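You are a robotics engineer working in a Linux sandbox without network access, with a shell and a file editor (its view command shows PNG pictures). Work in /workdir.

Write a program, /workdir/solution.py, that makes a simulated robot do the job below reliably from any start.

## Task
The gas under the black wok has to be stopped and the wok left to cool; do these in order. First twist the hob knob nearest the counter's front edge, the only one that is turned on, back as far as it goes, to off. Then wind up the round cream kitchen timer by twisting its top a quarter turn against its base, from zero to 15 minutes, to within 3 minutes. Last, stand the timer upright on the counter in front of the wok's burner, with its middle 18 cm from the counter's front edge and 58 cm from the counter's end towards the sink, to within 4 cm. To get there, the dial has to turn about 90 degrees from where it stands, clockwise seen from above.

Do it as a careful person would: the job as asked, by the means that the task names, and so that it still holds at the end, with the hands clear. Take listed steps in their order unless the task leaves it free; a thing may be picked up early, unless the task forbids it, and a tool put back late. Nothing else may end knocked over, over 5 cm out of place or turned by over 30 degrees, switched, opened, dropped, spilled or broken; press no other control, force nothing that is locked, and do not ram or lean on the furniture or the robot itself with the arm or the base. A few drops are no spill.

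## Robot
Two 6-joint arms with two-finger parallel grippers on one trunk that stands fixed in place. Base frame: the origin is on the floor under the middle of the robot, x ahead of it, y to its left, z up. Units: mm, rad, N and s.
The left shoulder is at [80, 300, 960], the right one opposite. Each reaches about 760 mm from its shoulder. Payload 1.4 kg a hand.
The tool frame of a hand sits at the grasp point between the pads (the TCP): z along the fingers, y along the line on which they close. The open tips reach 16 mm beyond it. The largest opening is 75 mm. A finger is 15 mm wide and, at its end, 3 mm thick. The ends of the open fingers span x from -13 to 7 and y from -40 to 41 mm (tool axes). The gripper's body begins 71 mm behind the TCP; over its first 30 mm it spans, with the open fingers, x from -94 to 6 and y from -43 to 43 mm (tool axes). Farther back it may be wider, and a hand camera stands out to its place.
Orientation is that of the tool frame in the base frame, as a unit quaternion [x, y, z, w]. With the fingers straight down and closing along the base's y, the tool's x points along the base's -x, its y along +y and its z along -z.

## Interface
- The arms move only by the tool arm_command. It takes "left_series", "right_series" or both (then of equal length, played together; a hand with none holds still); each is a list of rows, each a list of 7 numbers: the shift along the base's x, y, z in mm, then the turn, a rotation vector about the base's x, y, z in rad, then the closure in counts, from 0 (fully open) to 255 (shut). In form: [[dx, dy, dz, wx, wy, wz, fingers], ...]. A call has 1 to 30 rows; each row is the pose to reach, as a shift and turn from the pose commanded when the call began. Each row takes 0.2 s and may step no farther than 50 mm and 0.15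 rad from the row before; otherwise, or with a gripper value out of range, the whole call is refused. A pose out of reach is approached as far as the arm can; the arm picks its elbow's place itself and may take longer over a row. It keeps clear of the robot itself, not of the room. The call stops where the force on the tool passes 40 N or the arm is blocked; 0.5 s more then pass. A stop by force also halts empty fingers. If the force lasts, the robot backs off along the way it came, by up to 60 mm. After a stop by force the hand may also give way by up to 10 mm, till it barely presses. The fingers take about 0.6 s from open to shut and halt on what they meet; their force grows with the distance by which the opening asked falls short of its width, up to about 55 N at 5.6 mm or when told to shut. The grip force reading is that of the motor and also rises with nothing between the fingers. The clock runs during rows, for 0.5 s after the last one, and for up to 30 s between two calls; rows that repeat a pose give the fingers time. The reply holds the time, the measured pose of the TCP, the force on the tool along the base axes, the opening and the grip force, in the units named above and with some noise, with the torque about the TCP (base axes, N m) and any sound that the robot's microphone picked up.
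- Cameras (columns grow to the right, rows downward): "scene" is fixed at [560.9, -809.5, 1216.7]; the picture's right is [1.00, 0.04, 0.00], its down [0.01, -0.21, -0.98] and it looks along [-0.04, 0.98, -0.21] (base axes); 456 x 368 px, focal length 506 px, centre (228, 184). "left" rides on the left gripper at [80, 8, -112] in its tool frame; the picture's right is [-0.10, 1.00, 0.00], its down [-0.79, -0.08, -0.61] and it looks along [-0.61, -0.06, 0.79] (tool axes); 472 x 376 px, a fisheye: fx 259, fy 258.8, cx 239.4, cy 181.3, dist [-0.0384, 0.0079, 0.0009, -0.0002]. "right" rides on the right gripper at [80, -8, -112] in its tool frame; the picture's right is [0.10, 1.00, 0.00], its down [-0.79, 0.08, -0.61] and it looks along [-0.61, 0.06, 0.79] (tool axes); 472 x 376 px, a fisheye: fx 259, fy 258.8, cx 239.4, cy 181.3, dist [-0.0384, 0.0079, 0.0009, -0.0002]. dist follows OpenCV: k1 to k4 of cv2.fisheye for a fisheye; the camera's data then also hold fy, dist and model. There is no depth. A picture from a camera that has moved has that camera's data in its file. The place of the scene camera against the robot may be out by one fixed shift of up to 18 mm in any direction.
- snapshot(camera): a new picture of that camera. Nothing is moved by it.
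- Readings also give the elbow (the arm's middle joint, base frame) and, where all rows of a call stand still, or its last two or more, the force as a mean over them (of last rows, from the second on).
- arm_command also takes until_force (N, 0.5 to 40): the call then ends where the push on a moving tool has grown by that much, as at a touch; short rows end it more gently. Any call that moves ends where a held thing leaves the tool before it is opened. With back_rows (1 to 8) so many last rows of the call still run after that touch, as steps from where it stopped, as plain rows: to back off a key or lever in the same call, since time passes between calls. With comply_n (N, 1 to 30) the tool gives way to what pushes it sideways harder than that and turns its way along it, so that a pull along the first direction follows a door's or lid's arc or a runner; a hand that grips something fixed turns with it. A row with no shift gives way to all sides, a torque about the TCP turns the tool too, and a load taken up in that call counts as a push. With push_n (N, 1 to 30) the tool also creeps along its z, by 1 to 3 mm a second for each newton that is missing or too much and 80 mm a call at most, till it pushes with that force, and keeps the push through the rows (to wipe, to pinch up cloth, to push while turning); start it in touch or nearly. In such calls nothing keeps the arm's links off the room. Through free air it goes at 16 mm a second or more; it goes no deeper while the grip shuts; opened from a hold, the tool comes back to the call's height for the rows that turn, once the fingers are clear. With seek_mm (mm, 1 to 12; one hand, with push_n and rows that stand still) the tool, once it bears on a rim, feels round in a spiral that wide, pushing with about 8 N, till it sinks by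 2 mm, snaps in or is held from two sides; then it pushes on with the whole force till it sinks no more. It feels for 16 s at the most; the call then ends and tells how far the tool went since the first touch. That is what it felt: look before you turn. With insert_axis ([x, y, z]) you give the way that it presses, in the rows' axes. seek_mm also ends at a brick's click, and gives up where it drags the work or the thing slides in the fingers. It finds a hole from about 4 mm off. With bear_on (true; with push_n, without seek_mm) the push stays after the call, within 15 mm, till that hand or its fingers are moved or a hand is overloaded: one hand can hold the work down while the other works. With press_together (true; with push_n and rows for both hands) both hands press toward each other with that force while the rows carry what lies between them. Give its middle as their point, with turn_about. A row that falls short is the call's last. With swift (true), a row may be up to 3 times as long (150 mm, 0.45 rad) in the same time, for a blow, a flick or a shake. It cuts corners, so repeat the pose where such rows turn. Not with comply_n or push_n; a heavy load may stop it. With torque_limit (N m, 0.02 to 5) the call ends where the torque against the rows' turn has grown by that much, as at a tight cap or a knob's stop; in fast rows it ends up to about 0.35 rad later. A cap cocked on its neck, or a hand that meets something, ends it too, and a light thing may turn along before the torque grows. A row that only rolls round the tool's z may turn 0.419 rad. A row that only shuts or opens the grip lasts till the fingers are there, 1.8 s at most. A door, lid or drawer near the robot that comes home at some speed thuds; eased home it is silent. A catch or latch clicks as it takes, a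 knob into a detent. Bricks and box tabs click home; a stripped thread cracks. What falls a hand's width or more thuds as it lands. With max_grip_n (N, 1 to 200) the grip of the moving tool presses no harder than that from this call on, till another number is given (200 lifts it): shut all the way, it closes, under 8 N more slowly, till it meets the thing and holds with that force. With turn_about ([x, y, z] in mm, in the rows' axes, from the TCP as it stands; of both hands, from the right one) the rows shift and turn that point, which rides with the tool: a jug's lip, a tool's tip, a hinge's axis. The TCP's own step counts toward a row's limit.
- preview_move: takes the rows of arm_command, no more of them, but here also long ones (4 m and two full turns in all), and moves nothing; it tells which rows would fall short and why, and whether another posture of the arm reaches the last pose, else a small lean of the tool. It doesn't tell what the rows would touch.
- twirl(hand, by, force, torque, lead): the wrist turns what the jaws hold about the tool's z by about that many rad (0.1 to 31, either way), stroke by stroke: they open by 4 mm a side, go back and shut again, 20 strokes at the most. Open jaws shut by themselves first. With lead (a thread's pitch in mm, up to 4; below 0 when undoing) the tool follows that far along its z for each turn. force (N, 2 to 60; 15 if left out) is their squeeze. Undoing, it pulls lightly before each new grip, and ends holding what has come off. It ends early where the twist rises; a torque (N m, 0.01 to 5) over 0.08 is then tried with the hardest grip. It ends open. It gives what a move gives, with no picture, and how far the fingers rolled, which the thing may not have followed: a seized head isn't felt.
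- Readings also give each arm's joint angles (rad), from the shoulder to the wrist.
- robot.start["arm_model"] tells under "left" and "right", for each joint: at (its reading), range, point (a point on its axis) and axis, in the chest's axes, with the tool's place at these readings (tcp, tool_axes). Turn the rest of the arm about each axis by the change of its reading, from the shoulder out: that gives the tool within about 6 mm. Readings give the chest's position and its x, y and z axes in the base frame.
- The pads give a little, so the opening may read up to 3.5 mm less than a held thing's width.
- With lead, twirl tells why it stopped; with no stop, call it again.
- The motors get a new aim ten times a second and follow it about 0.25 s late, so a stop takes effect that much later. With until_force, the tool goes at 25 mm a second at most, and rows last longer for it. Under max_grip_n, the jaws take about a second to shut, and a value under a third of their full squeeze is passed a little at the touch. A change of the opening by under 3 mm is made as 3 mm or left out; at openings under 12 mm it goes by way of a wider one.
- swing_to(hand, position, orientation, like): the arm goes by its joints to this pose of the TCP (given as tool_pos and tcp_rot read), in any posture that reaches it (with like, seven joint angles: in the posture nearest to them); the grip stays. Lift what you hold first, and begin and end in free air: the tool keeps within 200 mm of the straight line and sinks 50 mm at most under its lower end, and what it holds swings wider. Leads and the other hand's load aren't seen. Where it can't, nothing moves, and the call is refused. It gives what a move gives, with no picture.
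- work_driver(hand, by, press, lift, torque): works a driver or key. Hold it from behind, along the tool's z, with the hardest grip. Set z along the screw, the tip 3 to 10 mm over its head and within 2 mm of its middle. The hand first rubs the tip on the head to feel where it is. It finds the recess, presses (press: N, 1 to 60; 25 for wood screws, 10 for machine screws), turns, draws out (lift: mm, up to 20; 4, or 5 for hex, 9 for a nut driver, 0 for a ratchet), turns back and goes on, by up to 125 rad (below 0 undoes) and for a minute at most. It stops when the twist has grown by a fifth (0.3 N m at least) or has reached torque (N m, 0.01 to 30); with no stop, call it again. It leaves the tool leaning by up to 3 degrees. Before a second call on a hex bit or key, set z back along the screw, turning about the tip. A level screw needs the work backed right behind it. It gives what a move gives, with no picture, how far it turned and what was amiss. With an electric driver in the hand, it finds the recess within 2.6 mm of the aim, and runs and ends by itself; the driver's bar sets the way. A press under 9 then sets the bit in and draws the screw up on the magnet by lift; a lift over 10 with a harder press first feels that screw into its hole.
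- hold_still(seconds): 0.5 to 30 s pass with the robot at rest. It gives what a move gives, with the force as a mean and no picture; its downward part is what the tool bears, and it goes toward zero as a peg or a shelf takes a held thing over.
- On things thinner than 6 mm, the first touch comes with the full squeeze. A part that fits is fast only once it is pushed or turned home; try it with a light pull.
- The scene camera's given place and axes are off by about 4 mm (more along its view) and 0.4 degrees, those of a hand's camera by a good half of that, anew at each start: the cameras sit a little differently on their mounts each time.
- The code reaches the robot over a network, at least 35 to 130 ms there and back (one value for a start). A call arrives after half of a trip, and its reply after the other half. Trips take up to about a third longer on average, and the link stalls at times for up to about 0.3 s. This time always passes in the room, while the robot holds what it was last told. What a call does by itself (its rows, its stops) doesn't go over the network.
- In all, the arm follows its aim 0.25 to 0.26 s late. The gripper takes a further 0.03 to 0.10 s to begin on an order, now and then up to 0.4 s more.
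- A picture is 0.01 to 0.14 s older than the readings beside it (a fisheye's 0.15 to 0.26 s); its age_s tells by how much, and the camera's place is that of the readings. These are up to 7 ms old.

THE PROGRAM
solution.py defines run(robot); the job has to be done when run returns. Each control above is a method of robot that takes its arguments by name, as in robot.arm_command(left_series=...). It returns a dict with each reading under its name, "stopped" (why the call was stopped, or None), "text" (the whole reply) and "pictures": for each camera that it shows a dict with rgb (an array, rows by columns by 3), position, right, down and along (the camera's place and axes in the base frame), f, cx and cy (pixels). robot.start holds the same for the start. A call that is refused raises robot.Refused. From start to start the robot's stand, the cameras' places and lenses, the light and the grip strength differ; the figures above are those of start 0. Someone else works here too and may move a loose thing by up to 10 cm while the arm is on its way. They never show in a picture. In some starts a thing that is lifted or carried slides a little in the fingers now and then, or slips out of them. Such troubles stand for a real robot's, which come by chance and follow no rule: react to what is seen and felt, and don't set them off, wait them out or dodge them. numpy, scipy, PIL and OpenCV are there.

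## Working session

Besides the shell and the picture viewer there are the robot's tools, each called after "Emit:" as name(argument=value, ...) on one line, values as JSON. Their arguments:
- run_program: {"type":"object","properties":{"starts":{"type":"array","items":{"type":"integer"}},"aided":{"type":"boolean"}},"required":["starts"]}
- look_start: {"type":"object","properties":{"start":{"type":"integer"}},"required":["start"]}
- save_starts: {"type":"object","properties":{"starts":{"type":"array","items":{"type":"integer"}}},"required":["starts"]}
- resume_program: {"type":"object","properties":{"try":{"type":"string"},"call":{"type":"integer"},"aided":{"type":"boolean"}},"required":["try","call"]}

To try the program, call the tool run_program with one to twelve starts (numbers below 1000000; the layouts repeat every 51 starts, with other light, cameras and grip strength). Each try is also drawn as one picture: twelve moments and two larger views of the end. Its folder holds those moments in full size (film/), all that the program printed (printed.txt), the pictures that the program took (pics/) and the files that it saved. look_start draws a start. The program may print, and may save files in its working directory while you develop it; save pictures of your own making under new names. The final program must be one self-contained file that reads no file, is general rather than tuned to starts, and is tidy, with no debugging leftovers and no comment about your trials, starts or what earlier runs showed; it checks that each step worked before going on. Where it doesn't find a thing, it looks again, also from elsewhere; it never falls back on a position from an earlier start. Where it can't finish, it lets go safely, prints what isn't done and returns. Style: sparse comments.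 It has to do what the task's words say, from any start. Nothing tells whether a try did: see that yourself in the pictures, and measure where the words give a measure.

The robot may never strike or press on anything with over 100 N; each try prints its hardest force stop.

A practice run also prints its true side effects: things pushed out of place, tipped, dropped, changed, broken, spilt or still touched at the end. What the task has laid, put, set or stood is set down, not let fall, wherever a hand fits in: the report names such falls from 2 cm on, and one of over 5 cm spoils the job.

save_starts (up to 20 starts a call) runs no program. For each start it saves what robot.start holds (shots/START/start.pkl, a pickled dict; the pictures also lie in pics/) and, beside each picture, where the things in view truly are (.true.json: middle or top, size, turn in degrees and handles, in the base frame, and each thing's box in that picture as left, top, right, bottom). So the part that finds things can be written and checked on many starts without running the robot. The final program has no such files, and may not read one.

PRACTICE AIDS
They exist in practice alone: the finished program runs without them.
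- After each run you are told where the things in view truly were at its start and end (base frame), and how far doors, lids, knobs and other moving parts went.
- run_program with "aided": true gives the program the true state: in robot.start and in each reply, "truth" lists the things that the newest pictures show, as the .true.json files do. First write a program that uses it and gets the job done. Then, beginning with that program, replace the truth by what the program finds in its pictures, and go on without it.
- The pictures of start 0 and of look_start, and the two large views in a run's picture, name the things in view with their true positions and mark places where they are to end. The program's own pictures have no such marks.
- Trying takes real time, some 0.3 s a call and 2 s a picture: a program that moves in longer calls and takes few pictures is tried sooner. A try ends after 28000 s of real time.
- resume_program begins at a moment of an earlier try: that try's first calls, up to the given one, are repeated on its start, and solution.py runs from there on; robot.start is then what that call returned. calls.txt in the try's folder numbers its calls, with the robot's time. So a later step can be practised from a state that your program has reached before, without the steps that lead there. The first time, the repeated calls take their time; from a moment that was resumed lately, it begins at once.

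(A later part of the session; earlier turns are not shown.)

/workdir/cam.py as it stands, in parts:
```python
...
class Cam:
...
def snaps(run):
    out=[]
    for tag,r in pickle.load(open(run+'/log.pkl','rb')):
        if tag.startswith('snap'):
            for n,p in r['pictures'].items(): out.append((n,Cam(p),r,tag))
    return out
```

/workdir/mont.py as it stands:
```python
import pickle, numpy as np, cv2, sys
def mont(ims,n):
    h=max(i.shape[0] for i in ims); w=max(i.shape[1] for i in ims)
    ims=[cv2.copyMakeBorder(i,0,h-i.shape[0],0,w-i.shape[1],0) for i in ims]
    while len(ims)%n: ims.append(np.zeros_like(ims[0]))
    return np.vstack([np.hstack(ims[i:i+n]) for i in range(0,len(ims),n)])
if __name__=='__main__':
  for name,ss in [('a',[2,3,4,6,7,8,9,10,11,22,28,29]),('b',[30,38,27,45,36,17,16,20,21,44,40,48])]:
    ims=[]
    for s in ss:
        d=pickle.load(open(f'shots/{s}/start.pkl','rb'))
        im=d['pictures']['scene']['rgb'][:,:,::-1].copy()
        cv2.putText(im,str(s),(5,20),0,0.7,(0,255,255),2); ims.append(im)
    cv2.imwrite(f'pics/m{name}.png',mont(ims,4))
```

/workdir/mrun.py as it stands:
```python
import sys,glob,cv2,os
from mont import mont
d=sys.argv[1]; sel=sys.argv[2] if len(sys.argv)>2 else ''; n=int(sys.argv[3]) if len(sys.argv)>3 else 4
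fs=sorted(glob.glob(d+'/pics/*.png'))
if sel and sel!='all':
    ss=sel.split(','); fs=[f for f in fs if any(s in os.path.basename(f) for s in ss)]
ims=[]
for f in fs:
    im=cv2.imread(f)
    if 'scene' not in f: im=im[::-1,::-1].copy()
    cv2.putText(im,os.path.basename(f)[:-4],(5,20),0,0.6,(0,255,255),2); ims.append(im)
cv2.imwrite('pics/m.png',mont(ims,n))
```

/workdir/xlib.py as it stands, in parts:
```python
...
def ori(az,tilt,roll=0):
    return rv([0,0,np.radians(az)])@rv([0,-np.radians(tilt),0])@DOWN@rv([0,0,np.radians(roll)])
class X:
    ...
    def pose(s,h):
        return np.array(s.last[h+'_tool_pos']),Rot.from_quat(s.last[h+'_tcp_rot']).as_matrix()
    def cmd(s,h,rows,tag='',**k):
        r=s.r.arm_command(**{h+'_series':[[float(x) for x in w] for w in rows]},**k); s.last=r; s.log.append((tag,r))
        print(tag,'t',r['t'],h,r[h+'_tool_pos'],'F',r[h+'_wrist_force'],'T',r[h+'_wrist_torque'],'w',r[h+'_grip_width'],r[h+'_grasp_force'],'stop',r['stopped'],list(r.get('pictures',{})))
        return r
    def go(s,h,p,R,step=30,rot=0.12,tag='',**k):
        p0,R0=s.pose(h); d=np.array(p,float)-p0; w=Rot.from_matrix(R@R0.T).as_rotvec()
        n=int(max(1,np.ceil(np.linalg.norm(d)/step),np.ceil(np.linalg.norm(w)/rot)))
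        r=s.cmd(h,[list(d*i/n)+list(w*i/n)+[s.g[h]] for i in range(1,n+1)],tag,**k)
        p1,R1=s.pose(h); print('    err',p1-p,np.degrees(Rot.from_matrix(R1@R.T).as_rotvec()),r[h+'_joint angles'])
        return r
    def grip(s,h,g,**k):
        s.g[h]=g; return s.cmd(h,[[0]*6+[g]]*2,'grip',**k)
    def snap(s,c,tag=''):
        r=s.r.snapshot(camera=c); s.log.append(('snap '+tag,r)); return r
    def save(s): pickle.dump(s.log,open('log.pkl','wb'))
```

Emit:
run_program(starts=[0], aided=true)

```text
start 0: the program ran to its end; ended at 70 s after 73 calls; force stops 0; side effects: none; picture: runs/006_start0/film.png
truly, at the start (base frame, mm): hob front left knob middle [705.0, -205.0, 925.0], turned to 90.0 degrees (shut 0.0, open 160.0); dial middle [540.0, 0.0, 953.0], turned to 0.0 degrees (shut 0.0, open 355.0); kitchen timer middle [540.0, 0.0, 922.0], turned -90.0 degrees; counter before the hob top [480.0, 130.0, 905.0], turned -90.0 degrees; trivet middle [475.0, -170.0, 914.0], turned -90.0 degrees; right pan cupboard door middle [404.0, -165.0, 511.0], turned to 0.0 degrees (shut 0.0, open 108.0); left pan cupboard door middle [404.0, 163.0, 511.0], turned to 0.0 degrees (shut 0.0, open 108.0)
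truly, at the end (base frame, mm): hob front left knob middle [705.0, -205.0, 925.0], turned to -0.0 degrees (shut 0.0, open 160.0); dial middle [540.0, 0.0, 953.0], turned to 0.0 degrees (shut 0.0, open 355.0); kitchen timer middle [540.0, 0.0, 922.0], turned -90.0 degrees; counter before the hob top [480.0, 130.0, 905.0], turned -90.0 degrees; trivet middle [475.0, -170.0, 914.0], turned -90.0 degrees; wok middle [725.0, 145.0, 1020.0], turned -122.0 degrees; hob back left knob middle [825.0, -205.0, 925.0], turned to 0.0 degrees (shut 0.0, open 160.0); tongs middle [786.0, -290.0, 920.0], turned 0.0 degrees
truly, parts that move: hob front left knob turns from 0 (shut) to 160 (open) degrees: 90 at the start, 0 to 90.6 on the way, -0 at the end; dial turns from 0 (shut) to 355 (open) degrees: 0 at the start, 0 to 0 on the way, 0 at the end; right pan cupboard door turns from 0 (shut) to 108 (open) degrees: 0 at the start, 0 to 0 on the way, 0 at the end; left pan cupboard door turns from 0 (shut) to 108 (open) degrees: 0 at the start, 0 to 0 on the way, 0 at the end; hob back left knob turns from 0 (shut) to 160 (open) degrees: 0 at the start, 0 to 0 on the way, 0 at the end; hob back right knob turns from 0 (shut) to 160 (open) degrees: 0 at the start, 0 to 0 on the way, 0 at the end; hob front right knob turns from 0 (shut) to 160 (open) degrees: 0 at the start, 0 to 0 on the way, 0 at the end
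] [0.173, 0.721, 0.0, 1.14, 0.387, 1.653, 0.061]
 t 55.9 right [480.4, -266.9, 1064.3] F [3.6, 1.4, -0.7] T [-0.04, -0.03, -0.07] w 74.4 0.1 stop None []
    err [0.4 3.1 4.3] [ 0.1 -0.7 -0.2] [0.079, 0.206, 0.0, 1.339, 0.976, 1.569, -0.005]
 t 57.7 right [330.8, -328.5, 1044.6] F [-0.8, 1.0, -1.9] T [0.04, -0.05, -0.07] w 74.4 0.0 stop None []
    err [0.8 1.5 4.6] [ 0.1 -0.4  0. ] [-0.101, 0.033, 0.0, 1.518, 1.412, 1.552, -0.099]
 t 59.4 left [395.4, 203.0, 1040.3] F [-4.9, 2.1, -3.5] T [0.05, 0.06, -0.03] w 75.1 0.1 stop None []
    err [-4.6  3.   0.3] [0.4 0.7 0.6] [0.262, 0.099, 0.0, 1.492, 1.14, 1.468, -0.23]
 t 62.0 left [474.4, 41.9, 1046.1] F [-4.3, 4.3, -2.8] T [-0.01, 0.05, -0.07] w 75.1 0.1 stop None []
    err [-0.2  1.   1.2] [-0.1 -0.2 -0.8] [0.555, 0.387, 0.0, 1.21, 0.841, 1.559, -0.014]
 t 62.7 left [475.8, 40.4, 1047.0] F [-6.3, 5.0, -4.2] T [0.0, -0.02, -0.11] w 75.1 0.0 stop None []
    err [ 1.2 -0.5  2.1] [-0.1 -0.6 -0.1] [0.56, 0.393, 0.0, 1.203, 0.84, 1.574, -0.002]
 t 63.9 left [495.2, 26.8, 1014.6] F [-4.6, 3.2, -1.3] T [0.01, 0.03, -0.04] w 75.1 0.1 stop None []
    err [-1.2 -0.5  0.3] [0.3 0.3 0.2] [0.562, 0.492, 0.0, 1.18, 0.778, 1.576, 0.005]
 t 64.7 left [496.9, 25.8, 1015.2] F [-2.0, 1.6, -0.7] T [0.08, 0.07, -0.01] w 75.1 0.1 stop None []
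    err [ 0.5 -1.5  0.9] [ 0.  -0.1  0.3] [0.562, 0.494, 0.0, 1.18, 0.77, 1.576, 0.005]
 t 65.7 left [511.5, 17.4, 990.0] F [-3.8, 1.5, -1.2] T [0.04, 0.08, 0.05] w 75.1 0.1 stop None []
    err [-1.2  0.4 -1.3] [0.3 0.  0.1] [0.56, 0.564, 0.0, 1.169, 0.714, 1.573, 0.0]
 t 66.5 left [515.6, 15.8, 992.5] F [-0.5, 0.5, 1.4] T [0.06, 0.05, 0.04] w 75.1 0.1 stop None []
    err [ 2.9 -1.2  1.2] [-0.7 -0.5 -0.2] [0.555, 0.567, 0.0, 1.161, 0.702, 1.56, -0.002]
 t 67.5 left [524.4, 8.7, 970.8] F [-6.8, 4.4, -2.9] T [-0.03, 0.0, 0.0] w 75.1 0.1 stop None []
    err [-2.   0.2 -1.4] [-0.1  0.6 -0.3] [0.559, 0.639, 0.0, 1.124, 0.689, 1.564, -0.002]
 t 68.2 left [529.1, 6.6, 975.2] F [3.5, -2.4, 1.8] T [0.04, 0.14, -0.02] w 75.1 0.0 stop None []
    err [ 2.7 -1.9  3. ] [-0.3 -0.4 -0.1] [0.559, 0.646, 0.0, 1.105, 0.686, 1.569, 0.0]
 t 69.2 left [536.4, 1.8, 950.6] F [-7.2, 5.5, -2.1] T [0.01, 0.07, -0.09] w 75.1 0.1 stop None []
    err [-3.6  1.8 -2.4] [0.6 0.4 0.2] [0.562, 0.707, 0.0, 1.089, 0.66, 1.578, 0.0]
 t 70.0 left [542.6, -0.7, 955.1] F [-10.3, 6.4, -3.4] T [-0.06, -0.07, 0.01] w 75.1 0.1 stop None []
    err [ 2.6 -0.7  2.1] [-0.1 -0.3  0.1] [0.559, 0.723, 0.0, 1.054, 0.661, 1.574, 0.0]
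```

```bash
cd /workdir; grep -E "^(grip|turn|\{|\[)" runs/006_start0/printed.txt | sed -e "s/.*'now'/now/" | cut -c1-260; python3 mrun.py runs/006_start0 all 6 ; ls runs/006_start0/pics/*.png | xargs -n1 basename | tr '\n' ' '
```

```text
grip t 19.1 right [706.0, -207.1, 932.1] F [-1.9, -0.6, 0.3] T [0.01, -0.01, 0.01] w 35.1 17.0 stop None []
turn t 21.1 right [702.9, -207.5, 933.2] F [-10.4, -0.5, 0.9] T [0.07, -0.09, -0.09] w 35.1 16.7 stop None []
["right joints allow a turn about the tool's z of: [2.443, -1.745]", 'chest position: [-0.1, -0.0, 960.0]', 'chest axes: [[1.0, 0.0, 0.0], [0.0, 1.0, 0.0], [0.0, 0.0, 1.0]]']
now: 63.1, 'shut_open': [0.0, 160.0]}
grip t 22.4 right [703.9, -207.8, 933.2] F [-9.2, -0.5, -1.3] T [0.03, -0.03, -0.06] w 75.1 0.0 stop None []
grip t 28.2 right [705.2, -204.5, 929.6] F [0.5, -0.9, 0.0] T [0.08, 0.09, 0.04] w 35.5 16.4 stop None []
turn t 30.2 right [702.6, -207.4, 930.3] F [-17.5, -0.9, 0.1] T [0.01, -0.15, -0.14] w 35.5 16.6 stop None []
["right joints allow a turn about the tool's z of: [2.443, -1.745]", 'chest position: [-0.1, -0.0, 960.0]', 'chest axes: [[1.0, 0.0, 0.0], [0.0, 1.0, 0.0], [0.0, 0.0, 1.0]]']
now: 35.7, 'shut_open': [0.0, 160.0]}
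grip t 31.5 right [704.6, -204.7, 932.5] F [-2.5, -0.2, 0.7] T [-0.03, 0.04, -0.07] w 74.7 0.0 stop None []
grip t 37.2 right [704.9, -205.1, 930.6] F [3.5, -0.6, 1.0] T [0.04, 0.14, 0.06] w 35.5 17.0 stop None []
turn t 39.2 right [702.1, -206.3, 931.3] F [-16.8, -0.8, 0.3] T [0.03, -0.07, -0.11] w 35.5 16.5 stop None []
["right joints allow a turn about the tool's z of: [2.443, -1.745]", 'chest position: [-0.1, -0.0, 960.0]', 'chest axes: [[1.0, 0.0, 0.0], [0.0, 1.0, 0.0], [0.0, 0.0, 1.0]]']
now: 8.3, 'shut_open': [0.0, 160.0]}
grip t 40.6 right [702.5, -205.3, 932.3] F [-4.5, -0.9, -0.4] T [0.01, 0.09, -0.07] w 75.1 0.1 stop None []
grip t 46.4 right [706.3, -204.9, 929.8] F [6.0, 0.9, 1.9] T [0.04, 0.1, 0.09] w 35.1 17.3 stop None []
turn t 48.9 right [707.2, -205.3, 930.7] F [-7.0, 1.0, 0.3] T [0.01, -0.12, -0.43] w 34.4 17.6 stop None []
["right joints allow a turn about the tool's z of: [2.269, -1.745]", 'chest position: [-0.1, -0.0, 960.0]', 'chest axes: [[1.0, 0.0, 0.0], [0.0, 1.0, 0.0], [0.0, 0.0, 1.0]]']
now: -0.0, 'shut_open': [0.0, 160.0]}
grip t 50.2 right [706.4, -203.5, 931.9] F [2.5, 1.2, 1.5] T [0.01, 0.02, -0.07] w 74.4 0.0 stop None []
000_left.png 000_right.png 000_scene.png 007_right.png 010_right.png 014_right.png 017_right.png 020_right.png 021_scene.png 023_right.png 026_right.png 027_scene.png 033_right.png 035_right.png 036_scene.png 042_right.png 044_right.png 045_scene.png 051_right.png 053_right.png 054_scene.png 059_right.png 062_right.png 068_left.png 071_left.png 074_left.png 078_left.png 081_left.png 082_scene.png 
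```

```bash
cd /workdir; python3 mrun.py runs/006_start0 007_,010_,014_,017_,020_,021_,026_,053_,054_,059_,068_,071_,074_,078_,081_,082_ 4
```

```text
(no output)
```

View /workdir/pics/m.png

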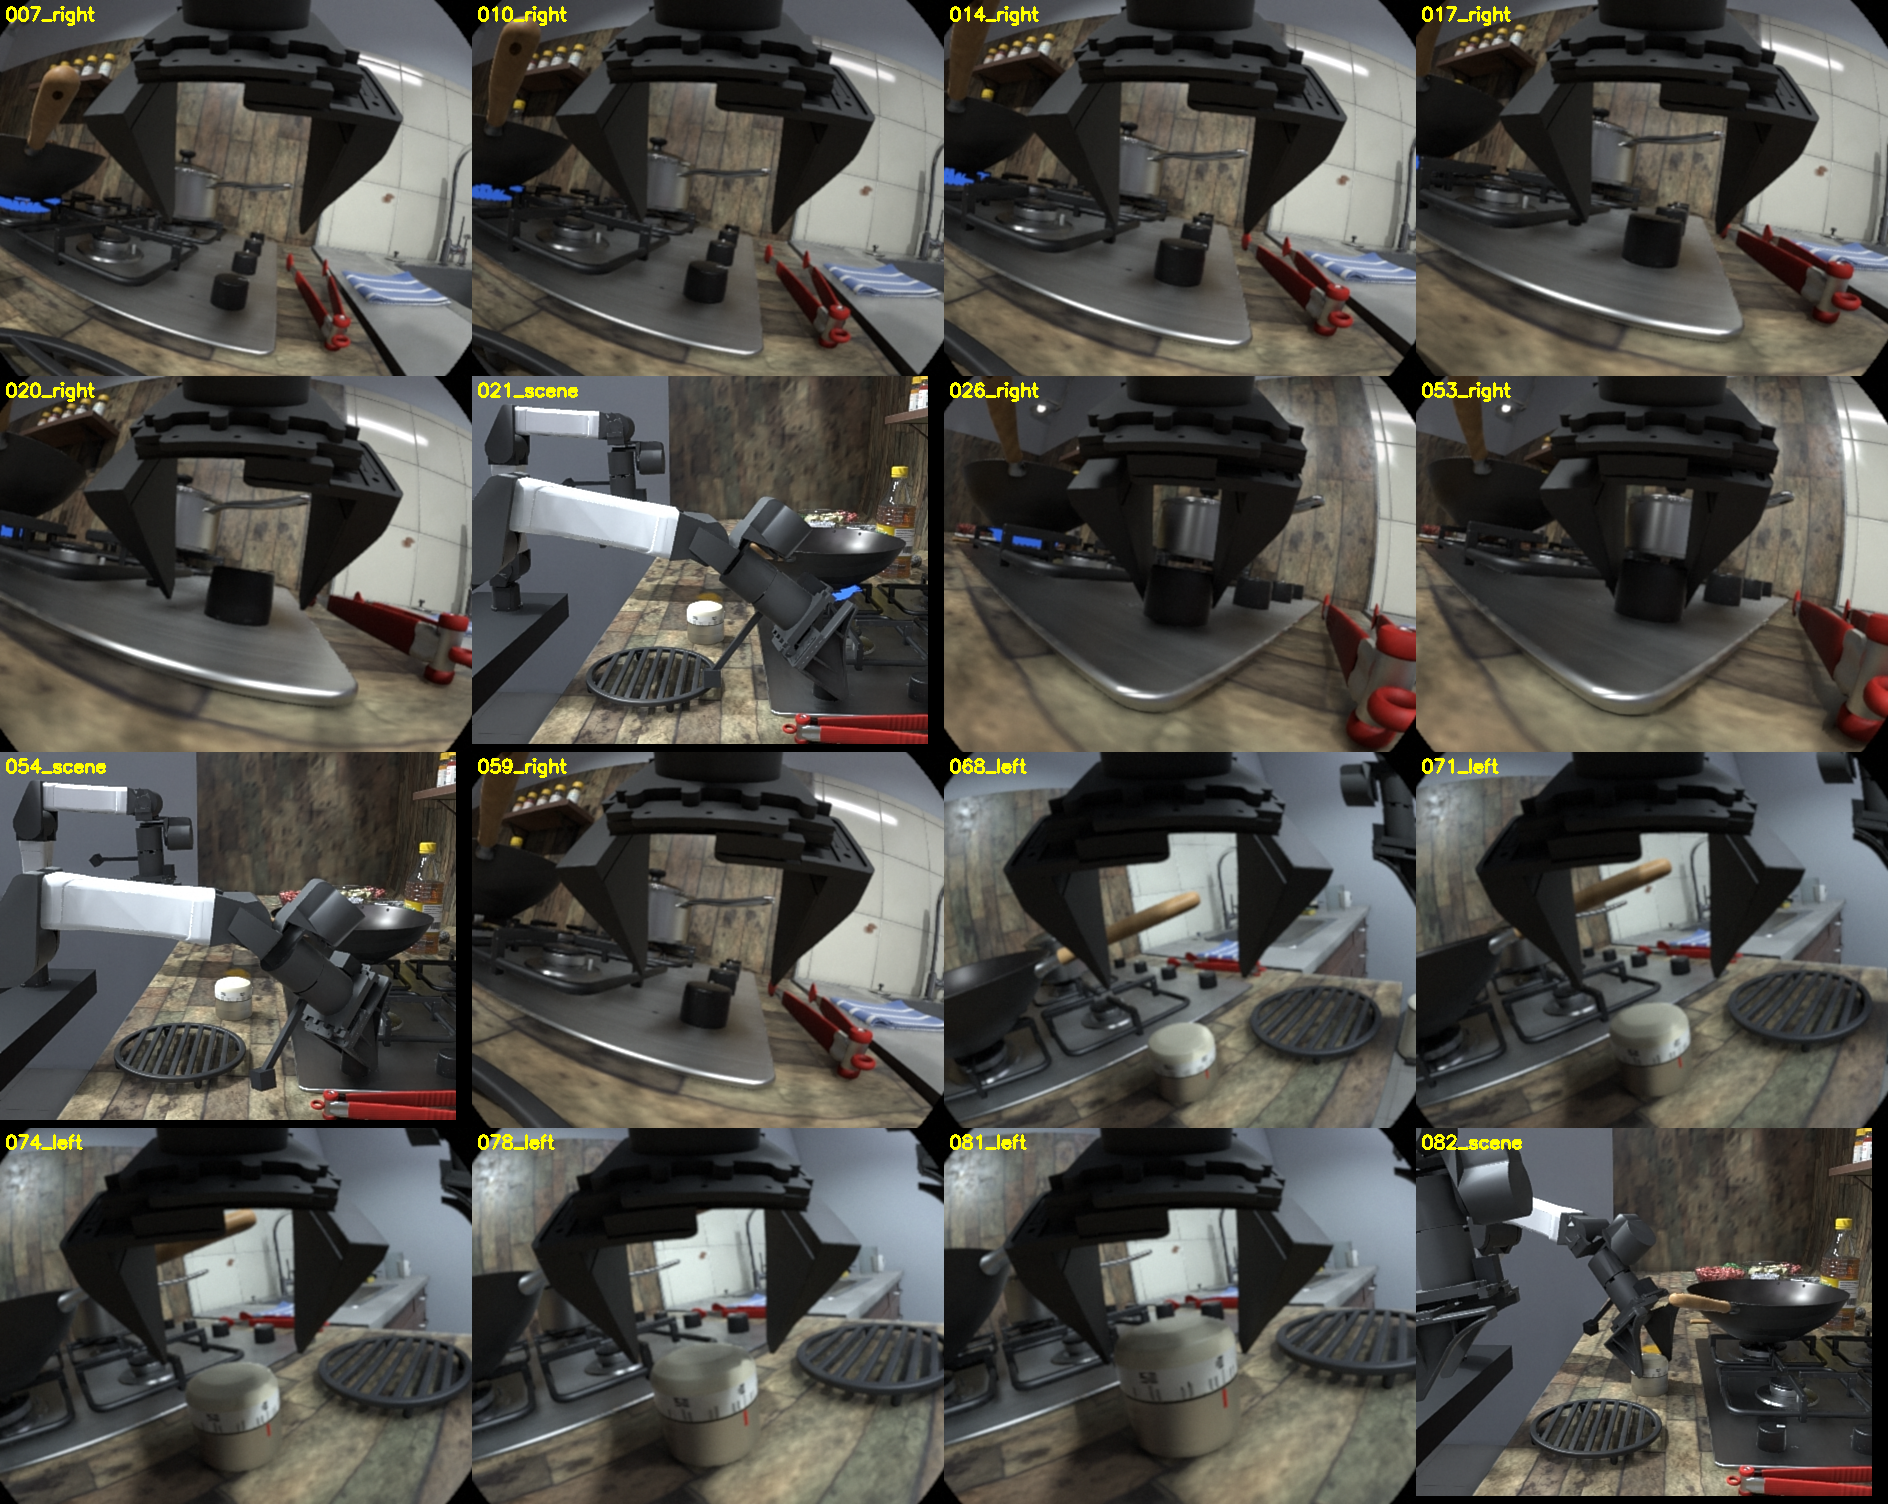

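```bash
cd /workdir; cat > z.py <<'E'
from cam import *; from mont import mont
S=snaps('runs/006_start0'); ims=[]
L=[s for s in S if s[0]=='left']
for n,c,r,_ in [L[1],L[4]]:
    im=c.rgb[::-1,::-1,::-1][170:350,140:330]
    ims.append(cv2.resize(np.clip(im*1.6,0,255).astype(np.uint8),None,fx=4,fy=4,interpolation=cv2.INTER_CUBIC))
cv2.imwrite('pics/m.png',mont(ims,2))
E
python3 z.py
```

```text
(no output)
```

View /workdir/pics/m.png

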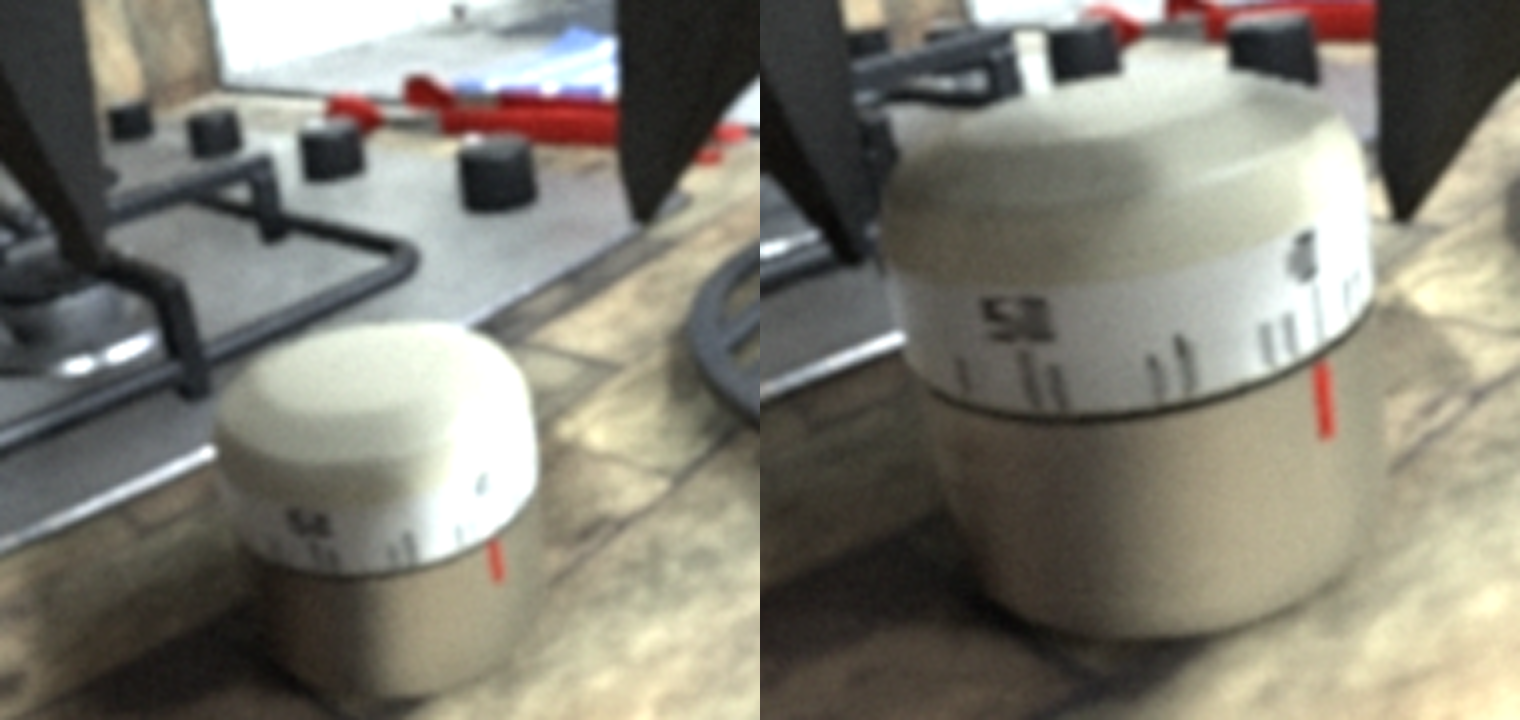

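```bash
cd /workdir; tail -4 runs/006_start0/calls.txt | cut -c1-200; cat > e3.py <<'E'
def tr(r,n):
    for t in r['truth']:
        if t['name']==n: return t
def run(robot):
    x=X(robot); h='left'
    def st():
        r=x.snap(h); a=tr(r,'kitchen timer'); b=tr(r,'dial'); print('   TRUE',a and (a['centre'],a['yaw'],a['tilt']),b and b['now'])
    try:
        p,R=x.pose(h); x.go(h,[541,-1,948],ori(-22,40)); st()
        x.grip(h,255); st()
        x.cmd(h,[[0,0,0,0,0,-np.radians(3*j),255] for j in range(1,5)],'turn free'); st()
        x.cmd(h,[[0,0,0,0,0,np.radians(3*j),255] for j in range(1,5)],'turn back'); st()
        for i in range(3):
            x.cmd(h,[[0,0,-2.5*j,0,0,0,255] for j in range(1,3)],'press'); 
            x.cmd(h,[[0,0,0,0,0,-np.radians(3*j),255] for j in range(1,5)],'turn'); st()
        x.snap('scene')
    finally: x.save()
E
cat xlib.py e3.py > solution.py
```

```text
70 69.2 s arm_command
71 70.0 s arm_command
72 70.0 s snapshot
73 70.1 s snapshot
```

Emit:
resume_program(try="runs/006_start0", call=71, aided=true)

```text
start 0: the program ran to its end; ended at 83 s after 18 calls; force stops 0; side effects: timer is still touched; timer/top is still touched; picture: runs/007_start0/film.png
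truly, at the start (base frame, mm): hob front left knob middle [705.0, -205.0, 925.0], turned to 90.0 degrees (shut 0.0, open 160.0); dial middle [540.0, 0.0, 953.0], turned to 0.0 degrees (shut 0.0, open 355.0); kitchen timer middle [540.0, 0.0, 922.0], turned -90.0 degrees; counter before the hob top [480.0, 130.0, 905.0], turned -90.0 degrees; trivet middle [475.0, -170.0, 914.0], turned -90.0 degrees; right pan cupboard door middle [404.0, -165.0, 511.0], turned to 0.0 degrees (shut 0.0, open 108.0); left pan cupboard door middle [404.0, 163.0, 511.0], turned to 0.0 degrees (shut 0.0, open 108.0)
truly, at the end (base frame, mm): hob front left knob middle [705.0, -205.0, 925.0], turned to -0.0 degrees (shut 0.0, open 160.0); dial middle [542.0, -15.0, 954.0], turned to 3.4 degrees (shut 0.0, open 355.0); kitchen timer middle [543.0, -15.0, 923.0], turned -123.0 degrees; counter before the hob top [480.0, 130.0, 905.0], turned -90.0 degrees; trivet middle [475.0, -170.0, 914.0], turned -90.0 degrees; wok middle [725.0, 145.0, 1020.0], turned -122.0 degrees; hob back left knob middle [825.0, -205.0, 925.0], turned to 0.0 degrees (shut 0.0, open 160.0); tongs middle [786.0, -290.0, 920.0], turned 0.0 degrees; hob back right knob middle [945.0, -205.0, 925.0], turned to 0.0 degrees (shut 0.0, open 160.0)
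truly, parts that move: hob front left knob turns from 0 (shut) to 160 (open) degrees: 90 at the start, 0 to 90.6 on the way, -0 at the end; dial turns from 0 (shut) to 355 (open) degrees: 0 at the start, 0 to 3.4 on the way, 3.4 at the end; right pan cupboard door turns from 0 (shut) to 108 (open) degrees: 0 at the start, 0 to 0 on the way, 0 at the end; left pan cupboard door turns from 0 (shut) to 108 (open) degrees: 0 at the start, 0 to 0 on the way, 0 at the end; hob back left knob turns from 0 (shut) to 160 (open) degrees: 0 at the start, 0 to 0 on the way, 0 at the end; hob front right knob turns from 0 (shut) to 160 (open) degrees: 0 at the start, 0 to 0 on the way, 0 at the end; hob back right knob turns from 0 (shut) to 160 (open) degrees: 0 at the start, 0 to 0 on the way, 0 at the end
 t 70.9 left [543.7, -1.5, 951.1] F [-0.1, 1.4, 1.2] T [0.02, 0.03, -0.04] w 75.1 0.0 stop None []
    err [ 2.7 -0.5  3.1] [-0.4 -0.7 -0.5] [0.581, 0.724, 0.0, 1.07, 0.641, 1.689, 0.143]
   TRUE ([540.0, 0.0, 922.0], -90.0, 0) 0.0
grip t 72.7 left [543.4, -1.5, 950.8] F [-5.6, 3.7, 0.6] T [-0.09, -0.11, -0.04] w 61.0 54.9 stop None []
   TRUE ([539.0, -1.0, 922.0], -90.0, 0) 0.1
turn free t 74.1 left [545.7, -3.3, 951.2] F [1.7, -1.2, 1.7] T [0.02, 0.06, 0.1] w 61.0 55.2 stop None []
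   TRUE ([543.0, -4.0, 922.0], -99.0, 0) 2.3
turn back t 75.5 left [546.9, -0.4, 951.2] F [1.6, -0.2, 1.2] T [0.08, 0.06, -0.06] w 61.0 55.6 stop None []
   TRUE ([544.0, 0.0, 923.0], -90.0, 1) -0.0
press t 76.5 left [547.0, -0.4, 950.9] F [2.8, -1.8, 4.2] T [0.12, 0.22, -0.07] w 61.0 54.5 stop None []
turn t 77.8 left [547.0, -4.4, 951.2] F [2.1, -2.0, 3.1] T [0.06, 0.19, 0.09] w 61.0 54.5 stop None []
   TRUE ([544.0, -5.0, 923.0], -100.0, 1) 1.7
press t 78.8 left [547.1, -4.6, 951.0] F [5.2, -3.5, 6.5] T [0.14, 0.27, 0.05] w 61.0 54.8 stop None []
turn t 80.2 left [544.7, -8.7, 951.4] F [-5.2, 1.1, 2.8] T [0.03, 0.12, 0.1] w 61.0 55.0 stop None []
   TRUE ([544.0, -10.0, 923.0], -111.0, 2) 2.9
press t 81.2 left [544.8, -8.7, 951.4] F [-1.0, -0.4, 4.2] T [0.13, 0.21, 0.07] w 61.0 54.2 stop None []
turn t 82.7 left [542.7, -12.6, 951.5] F [-11.4, 3.9, -0.1] T [-0.02, 0.1, 0.17] w 61.0 54.5 stop None []
   TRUE ([543.0, -15.0, 923.0], -123.0, 2) 3.4
```

```bash
cd /workdir; cat > e4.py <<'E'
def tr(r,n):
    for t in r['truth']:
        if t['name']==n: return t
def run(robot):
    x=X(robot); h='left'
    def st():
        r=x.snap(h); a=tr(r,'kitchen timer'); b=tr(r,'dial'); print('   TRUE',a and (a['centre'],a['yaw'],a['tilt']),b and b['now']); return a
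    try:
        R=ori(-32,40)
        x.go(h,[541,-1,946],R); x.grip(h,255); 
        x.go(h,[541,-1,965],R); st()
        x.go(h,[450,170,965],R,step=15); st()
        x.go(h,[450,170,943],R,step=5); st()
        x.grip(h,0); a=st()
        x.go(h,[430,180,1000],R)
        c=np.array(a['centre']); R=ori(25,0)
        x.go(h,[c[0],c[1],1000],R); x.go(h,[c[0],c[1],1000],R); st()
        x.go(h,[c[0],c[1],960],R,step=10); x.go(h,[c[0],c[1],958],R); st()
        x.grip(h,255); st()
        for f in (10,15,20,25):
            r=x.cmd(h,[[0]*6+[255]]*5+[[0,0,0,0,0,-np.radians(4*j),255] for j in range(1,6)],'push %d'%f,push_n=f); st()
        print(r['text'][-600:])
        x.snap('scene')
    finally: x.save()
E
cat xlib.py e4.py > solution.py
```

```text
(no output)
```

Emit:
resume_program(try="runs/006_start0", call=71, aided=true)

```text
start 0: the program ran to its end; ended at 97 s after 28 calls; force stops 0; side effects: timer/top is still touched; picture: runs/008_start0/film.png
truly, at the start (base frame, mm): hob front left knob middle [705.0, -205.0, 925.0], turned to 90.0 degrees (shut 0.0, open 160.0); dial middle [540.0, 0.0, 953.0], turned to 0.0 degrees (shut 0.0, open 355.0); kitchen timer middle [540.0, 0.0, 922.0], turned -90.0 degrees; counter before the hob top [480.0, 130.0, 905.0], turned -90.0 degrees; trivet middle [475.0, -170.0, 914.0], turned -90.0 degrees; right pan cupboard door middle [404.0, -165.0, 511.0], turned to 0.0 degrees (shut 0.0, open 108.0); left pan cupboard door middle [404.0, 163.0, 511.0], turned to 0.0 degrees (shut 0.0, open 108.0)
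truly, at the end (base frame, mm): hob front left knob middle [705.0, -205.0, 925.0], turned to -0.0 degrees (shut 0.0, open 160.0); dial middle [444.0, 167.0, 955.0], turned to 77.7 degrees (shut 0.0, open 355.0); kitchen timer middle [446.0, 168.0, 924.0], turned -91.0 degrees; counter before the hob top [480.0, 130.0, 905.0], turned -90.0 degrees; trivet middle [475.0, -170.0, 914.0], turned -90.0 degrees; wok middle [725.0, 145.0, 1020.0], turned -122.0 degrees; salt dish middle [815.0, 410.0, 928.0], turned -90.0 degrees; left pan cupboard door middle [404.0, 163.0, 511.0], turned to 0.0 degrees (shut 0.0, open 108.0)
truly, parts that move: hob front left knob turns from 0 (shut) to 160 (open) degrees: 90 at the start, -0 to 90 on the way, -0 at the end; dial turns from 0 (shut) to 355 (open) degrees: 0 at the start, 0 to 77.7 on the way, 77.7 at the end; right pan cupboard door turns from 0 (shut) to 108 (open) degrees: 0 at the start, 0 to 0 on the way, 0 at the end; left pan cupboard door turns from 0 (shut) to 108 (open) degrees: 0 at the start, 0 to 0 on the way, 0 at the end; hob back left knob turns from 0 (shut) to 160 (open) degrees: 0 at the start, 0 to 0 on the way, 0 at the end
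, 0.07, 0.04] w 75.1 0.1 stop None []
   TRUE ([447.0, 170.0, 922.0], -90.0, 0) 0.0
 t 79.7 left [430.6, 179.7, 997.0] F [0.0, -0.2, -4.2] T [-0.03, -0.12, 0.0] w 75.1 0.0 stop None []
    err [ 0.6 -0.3 -3. ] [-0.1 -0.5  0. ] [0.258, -0.003, 0.0, 1.871, 0.588, 1.379, -0.234]
 t 82.5 left [442.7, 172.5, 1007.0] F [-4.2, 0.6, -1.8] T [0.02, -0.01, -0.07] w 75.1 0.0 stop None []
    err [-4.3  2.5  7. ] [-0.3 -6.1 -6.7] [0.269, 0.62, 0.0, 0.888, 1.529, 1.588, 0.588]
 t 83.2 left [442.2, 172.7, 1005.4] F [-11.6, 3.0, -5.3] T [0.02, -0.06, 0.0] w 75.1 0.0 stop None []
    err [-4.8  2.7  5.4] [-0.2 -5.6 -6.2] [0.267, 0.625, 0.0, 0.887, 1.532, 1.587, 0.595]
   TRUE ([447.0, 170.0, 922.0], -90.0, 0) 0.0
 t 84.8 left [447.7, 169.5, 961.7] F [0.0, 0.9, 1.8] T [0.09, 0.04, -0.05] w 75.1 0.1 stop None []
    err [ 0.7 -0.5  1.7] [ 0.1 -0.3  0.3] [0.257, 0.709, 0.0, 0.937, 1.492, 1.573, 0.696]
 t 85.6 left [446.9, 170.2, 958.1] F [-4.3, -0.1, 0.5] T [0.05, 0.05, 0.0] w 75.1 0.0 stop None []
    err [-0.1  0.2  0.1] [0.2 0.2 0.2] [0.255, 0.71, 0.0, 0.949, 1.485, 1.573, 0.695]
   TRUE ([447.0, 170.0, 922.0], -90.0, 0) 0.0
grip t 86.8 left [446.7, 170.3, 956.7] F [-2.9, 0.2, -0.4] T [0.04, -0.06, 0.01] w 61.0 54.8 stop None []
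   TRUE ([448.0, 169.0, 922.0], -90.0, 0) 0.0
push 10 t 89.4 left [444.0, 170.3, 955.9] F [-5.5, 1.4, 8.1] T [0.16, 0.13, 0.05] w 61.0 54.5 stop None []
   TRUE ([447.0, 169.0, 923.0], -91.0, 1) 18.3
push 15 t 92.0 left [441.9, 171.0, 955.4] F [4.0, -0.7, 17.1] T [0.06, 0.28, 0.05] w 61.0 54.5 stop None []
   TRUE ([447.0, 169.0, 923.0], -91.0, 2) 38.3
push 20 t 94.6 left [440.9, 171.7, 954.4] F [0.5, 0.3, 19.8] T [-0.28, 0.27, 0.03] w 61.0 55.1 stop None []
   TRUE ([447.0, 169.0, 923.0], -91.0, 2) 58.0
push 25 t 97.2 left [439.5, 172.8, 954.2] F [-2.2, 0.4, 24.0] T [-0.41, 0.36, 0.04] w 61.0 55.2 stop None []
   TRUE ([446.0, 168.0, 924.0], -91.0, 4) 77.7
rce: 55.2
left_joint angles: [0.382, 0.609, 0.0, 1.124, 1.351, 1.571, -0.559]
left_elbow: [218.8, 236.2, 1176.1]
right_tool_pos: [329.7, -329.0, 1045.1]
right_tcp_rot: [0.001, 0.996, 0.001, 0.09]
right_wrist_force: [0.8, -1.0, 0.0]
right_wrist_torque: [0.02, -0.04, -0.04]
right_grip_width: 74.4
right_grasp_force: 0.1
right_joint angles: [-0.103, 0.03, 0.0, 1.518, 1.414, 1.55, -0.101]
right_elbow: [87.9, -302.8, 1224.0]
left joints allow a turn about the tool's z of: [1.396, -2.618]
chest position: [-0.4, -0.1, 960.0]
chest axes: [[1.0, 0.0, 0.0004], [0.0, 1.0, 0.0001], [-0.0004, -0.0001, 1.0]]
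```

```bash
cd /workdir; cat > z.py <<'E'
from cam import *; from mont import mont
S=snaps('runs/008_start0'); ims=[]
for n,c,r,_ in S[2:]:
    im=c.rgb[::-1,::-1,::-1] if n!='scene' else c.rgb[:,:,::-1]
    ims.append(np.clip(im*1.3,0,255).astype(np.uint8))
cv2.imwrite('pics/m.png',mont([ims[i] for i in (0,1,2,3,4,6,7,8)],4))
E
python3 z.py; head -12 runs/008_start0/printed.txt
```

```text
 t 70.7 left [542.4, -1.3, 947.7] F [1.9, -0.5, 2.2] T [0.09, 0.07, 0.03] w 75.1 0.0 stop None []
    err [ 1.4 -0.3  1.7] [-0.  -0.4  0.1] [0.559, 0.721, 0.0, 1.087, 0.63, 1.574, 0.0]
grip t 71.9 left [542.5, -1.3, 947.6] F [0.3, -1.0, 1.4] T [0.09, 0.09, 0.05] w 61.4 54.6 stop None []
 t 72.7 left [535.0, 3.9, 949.9] F [-6.8, 3.8, -5.0] T [0.01, -0.1, 0.0] w 61.4 54.7 stop None []
    err [ -6.    4.9 -15.1] [ 1.1  2.  -0. ] [0.557, 0.73, 0.0, 1.04, 0.716, 1.567, -0.002]
   TRUE ([530.0, 4.0, 924.0], -90.0, 3) 0.1
 t 75.9 left [451.0, 165.8, 964.7] F [1.3, -0.5, -1.4] T [0.01, -0.01, 0.08] w 61.4 55.1 stop None []
    err [ 1.  -4.2 -0.3] [-0.4  0.7  0.3] [0.279, 0.113, 0.0, 1.871, 0.489, 1.389, -0.206]
   TRUE ([447.0, 167.0, 939.0], -90.0, 1) 0.0
 t 77.5 left [451.3, 169.0, 947.2] F [3.3, -1.1, 0.5] T [0.02, 0.11, 0.06] w 61.4 54.6 stop None []
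    err [ 1.3 -1.   4.2] [-0.3 -0.3 -0.1] [0.272, 0.112, 0.0, 1.95, 0.394, 1.386, -0.22]
   TRUE ([447.0, 170.0, 922.0], -90.0, 0) -0.0
```

View /workdir/pics/m.png

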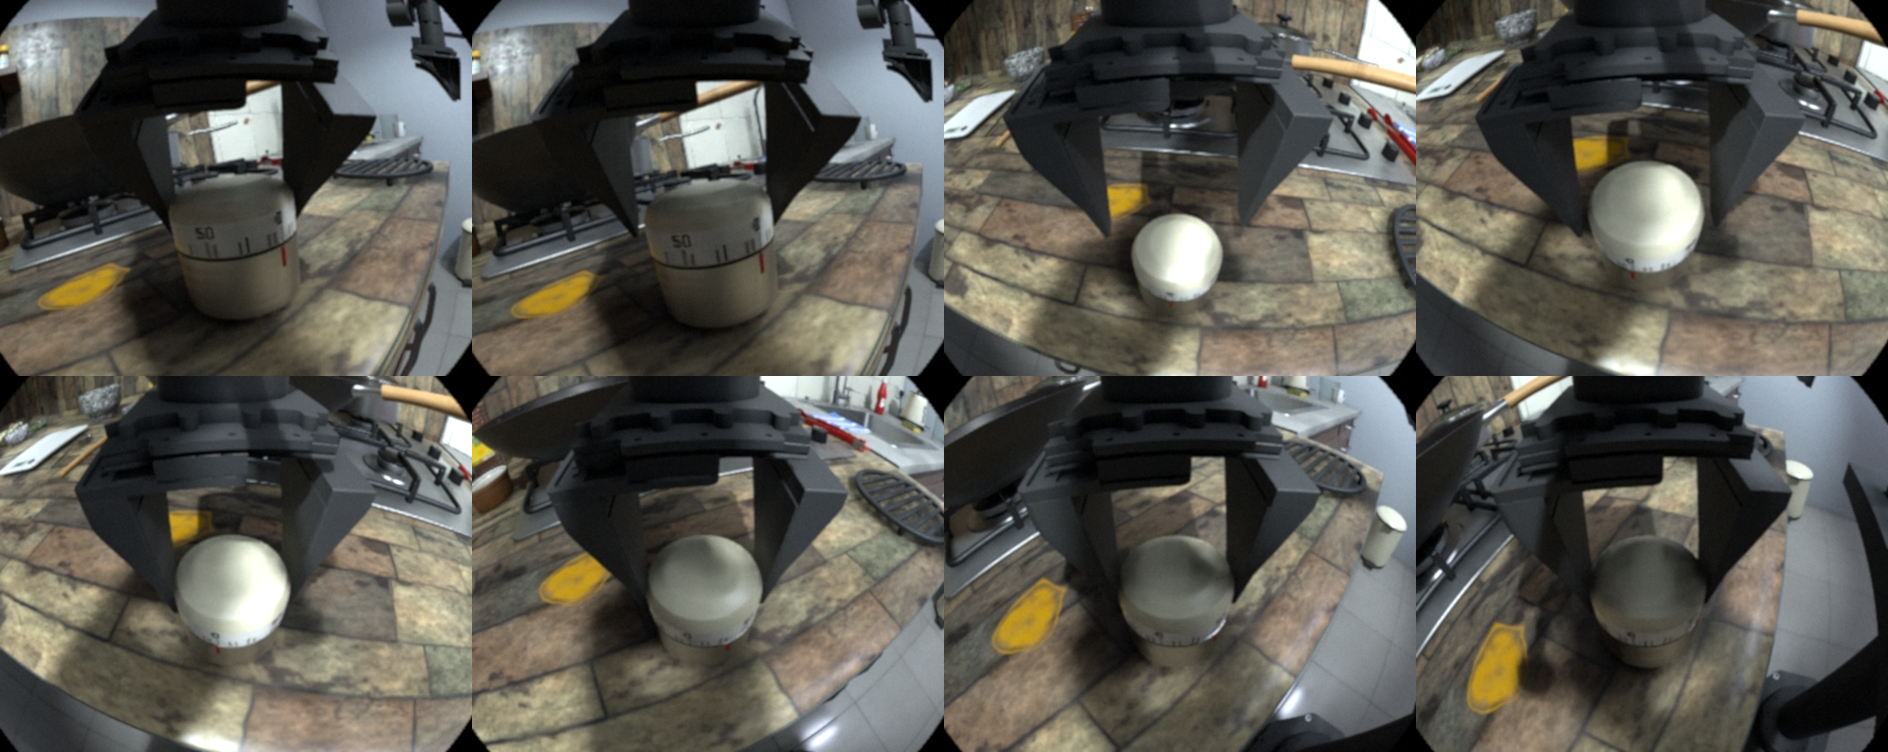

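```bash
cd /workdir; cat > z.py <<'E'
from cam import *; from mont import mont
import collections
C=collections.Counter(); acc={'left':[],'right':[]}
for s in range(51):
    d=pickle.load(open(f'shots/{s}/start.pkl','rb'))
    for h in('left','right'):
        p=d['pictures'][h]; c=Cam(p); R=Rot.from_quat(d[h+'_tcp_rot']).as_matrix()
        C[(h,tuple(np.round(R.T@(c.pos-d[h+'_tool_pos'])/3)*3),tuple(np.round(R.T@c.R[:,2],1)),p['f'],p['cx'],p['cy'],p['rgb'].shape)]+=1
        acc[h].append(p['rgb'])
for k,v in C.items(): print([np.array(x).tolist() for x in k],v)
cv2.imwrite('pics/m.png',mont([acc[h][s][::-1,::-1,::-1] for s,h in [(1,'left'),(2,'left'),(7,'left'),(22,'left'),(28,'left'),(4,'right'),(7,'right'),(10,'right')]],4))
E
python3 z.py | head -20
cat > e5.py <<'E'
def run(robot):
    x=X(robot); h='left'
    try:
        p,R=x.pose(h); x.go(h,[p[0],p[1],1030],ori(0,0)); x.go(h,[470,100,1010],ori(-30,50))
        robot.hold_still(seconds=2)
        x.cmd(h,[[0]*7]); c,_=x.pose(h)
        for d in [(0,0,-20),(0,0,20),(0,0,5),(0,0,-5),(4,4,0),(-4,-4,0),(20,-12,0),(-20,12,0),(2,2,0),(2,2,0),(2,2,0),(0,0,-3),(0,0,-3)]:
            c=c+d; out=[]
            r=robot.arm_command(left_series=[list(map(float,d))+[0,0,0,0]]); out.append(np.array(r['left_tool_pos'])-c)
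            for k in range(3):
                r=robot.hold_still(seconds=0.5*2**k); out.append(np.array(r['left_tool_pos'])-c)
            print('STEP',d,*out)
    finally: x.save()
E
cat xlib.py e5.py > solution.py
```

```text
['left', [81.0, 9.0, -111.0], [-0.6, -0.1, 0.8], 259.0, 239.4, 181.3, [376, 472, 3]] 20
['right', [81.0, -6.0, -111.0], [-0.6, 0.1, 0.8], 259.0, 239.4, 181.3, [376, 472, 3]] 12
['left', [78.0, 9.0, -111.0], [-0.6, -0.1, 0.8], 259.0, 239.4, 181.3, [376, 472, 3]] 16
['right', [78.0, -9.0, -111.0], [-0.6, 0.1, 0.8], 259.0, 239.4, 181.3, [376, 472, 3]] 20
['right', [81.0, -9.0, -111.0], [-0.6, 0.1, 0.8], 259.0, 239.4, 181.3, [376, 472, 3]] 16
['left', [81.0, 6.0, -111.0], [-0.6, -0.1, 0.8], 259.0, 239.4, 181.3, [376, 472, 3]] 4
['left', [81.0, 9.0, -114.0], [-0.6, -0.1, 0.8], 259.0, 239.4, 181.3, [376, 472, 3]] 2
['left', [78.0, 6.0, -114.0], [-0.6, -0.1, 0.8], 259.0, 239.4, 181.3, [376, 472, 3]] 1
['left', [78.0, 9.0, -114.0], [-0.6, -0.1, 0.8], 259.0, 239.4, 181.3, [376, 472, 3]] 5
['right', [78.0, -6.0, -111.0], [-0.6, 0.1, 0.8], 259.0, 239.4, 181.3, [376, 472, 3]] 3
['left', [81.0, 6.0, -114.0], [-0.6, -0.1, 0.8], 259.0, 239.4, 181.3, [376, 472, 3]] 1
['left', [78.0, 6.0, -111.0], [-0.6, -0.1, 0.8], 259.0, 239.4, 181.3, [376, 472, 3]] 2
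```

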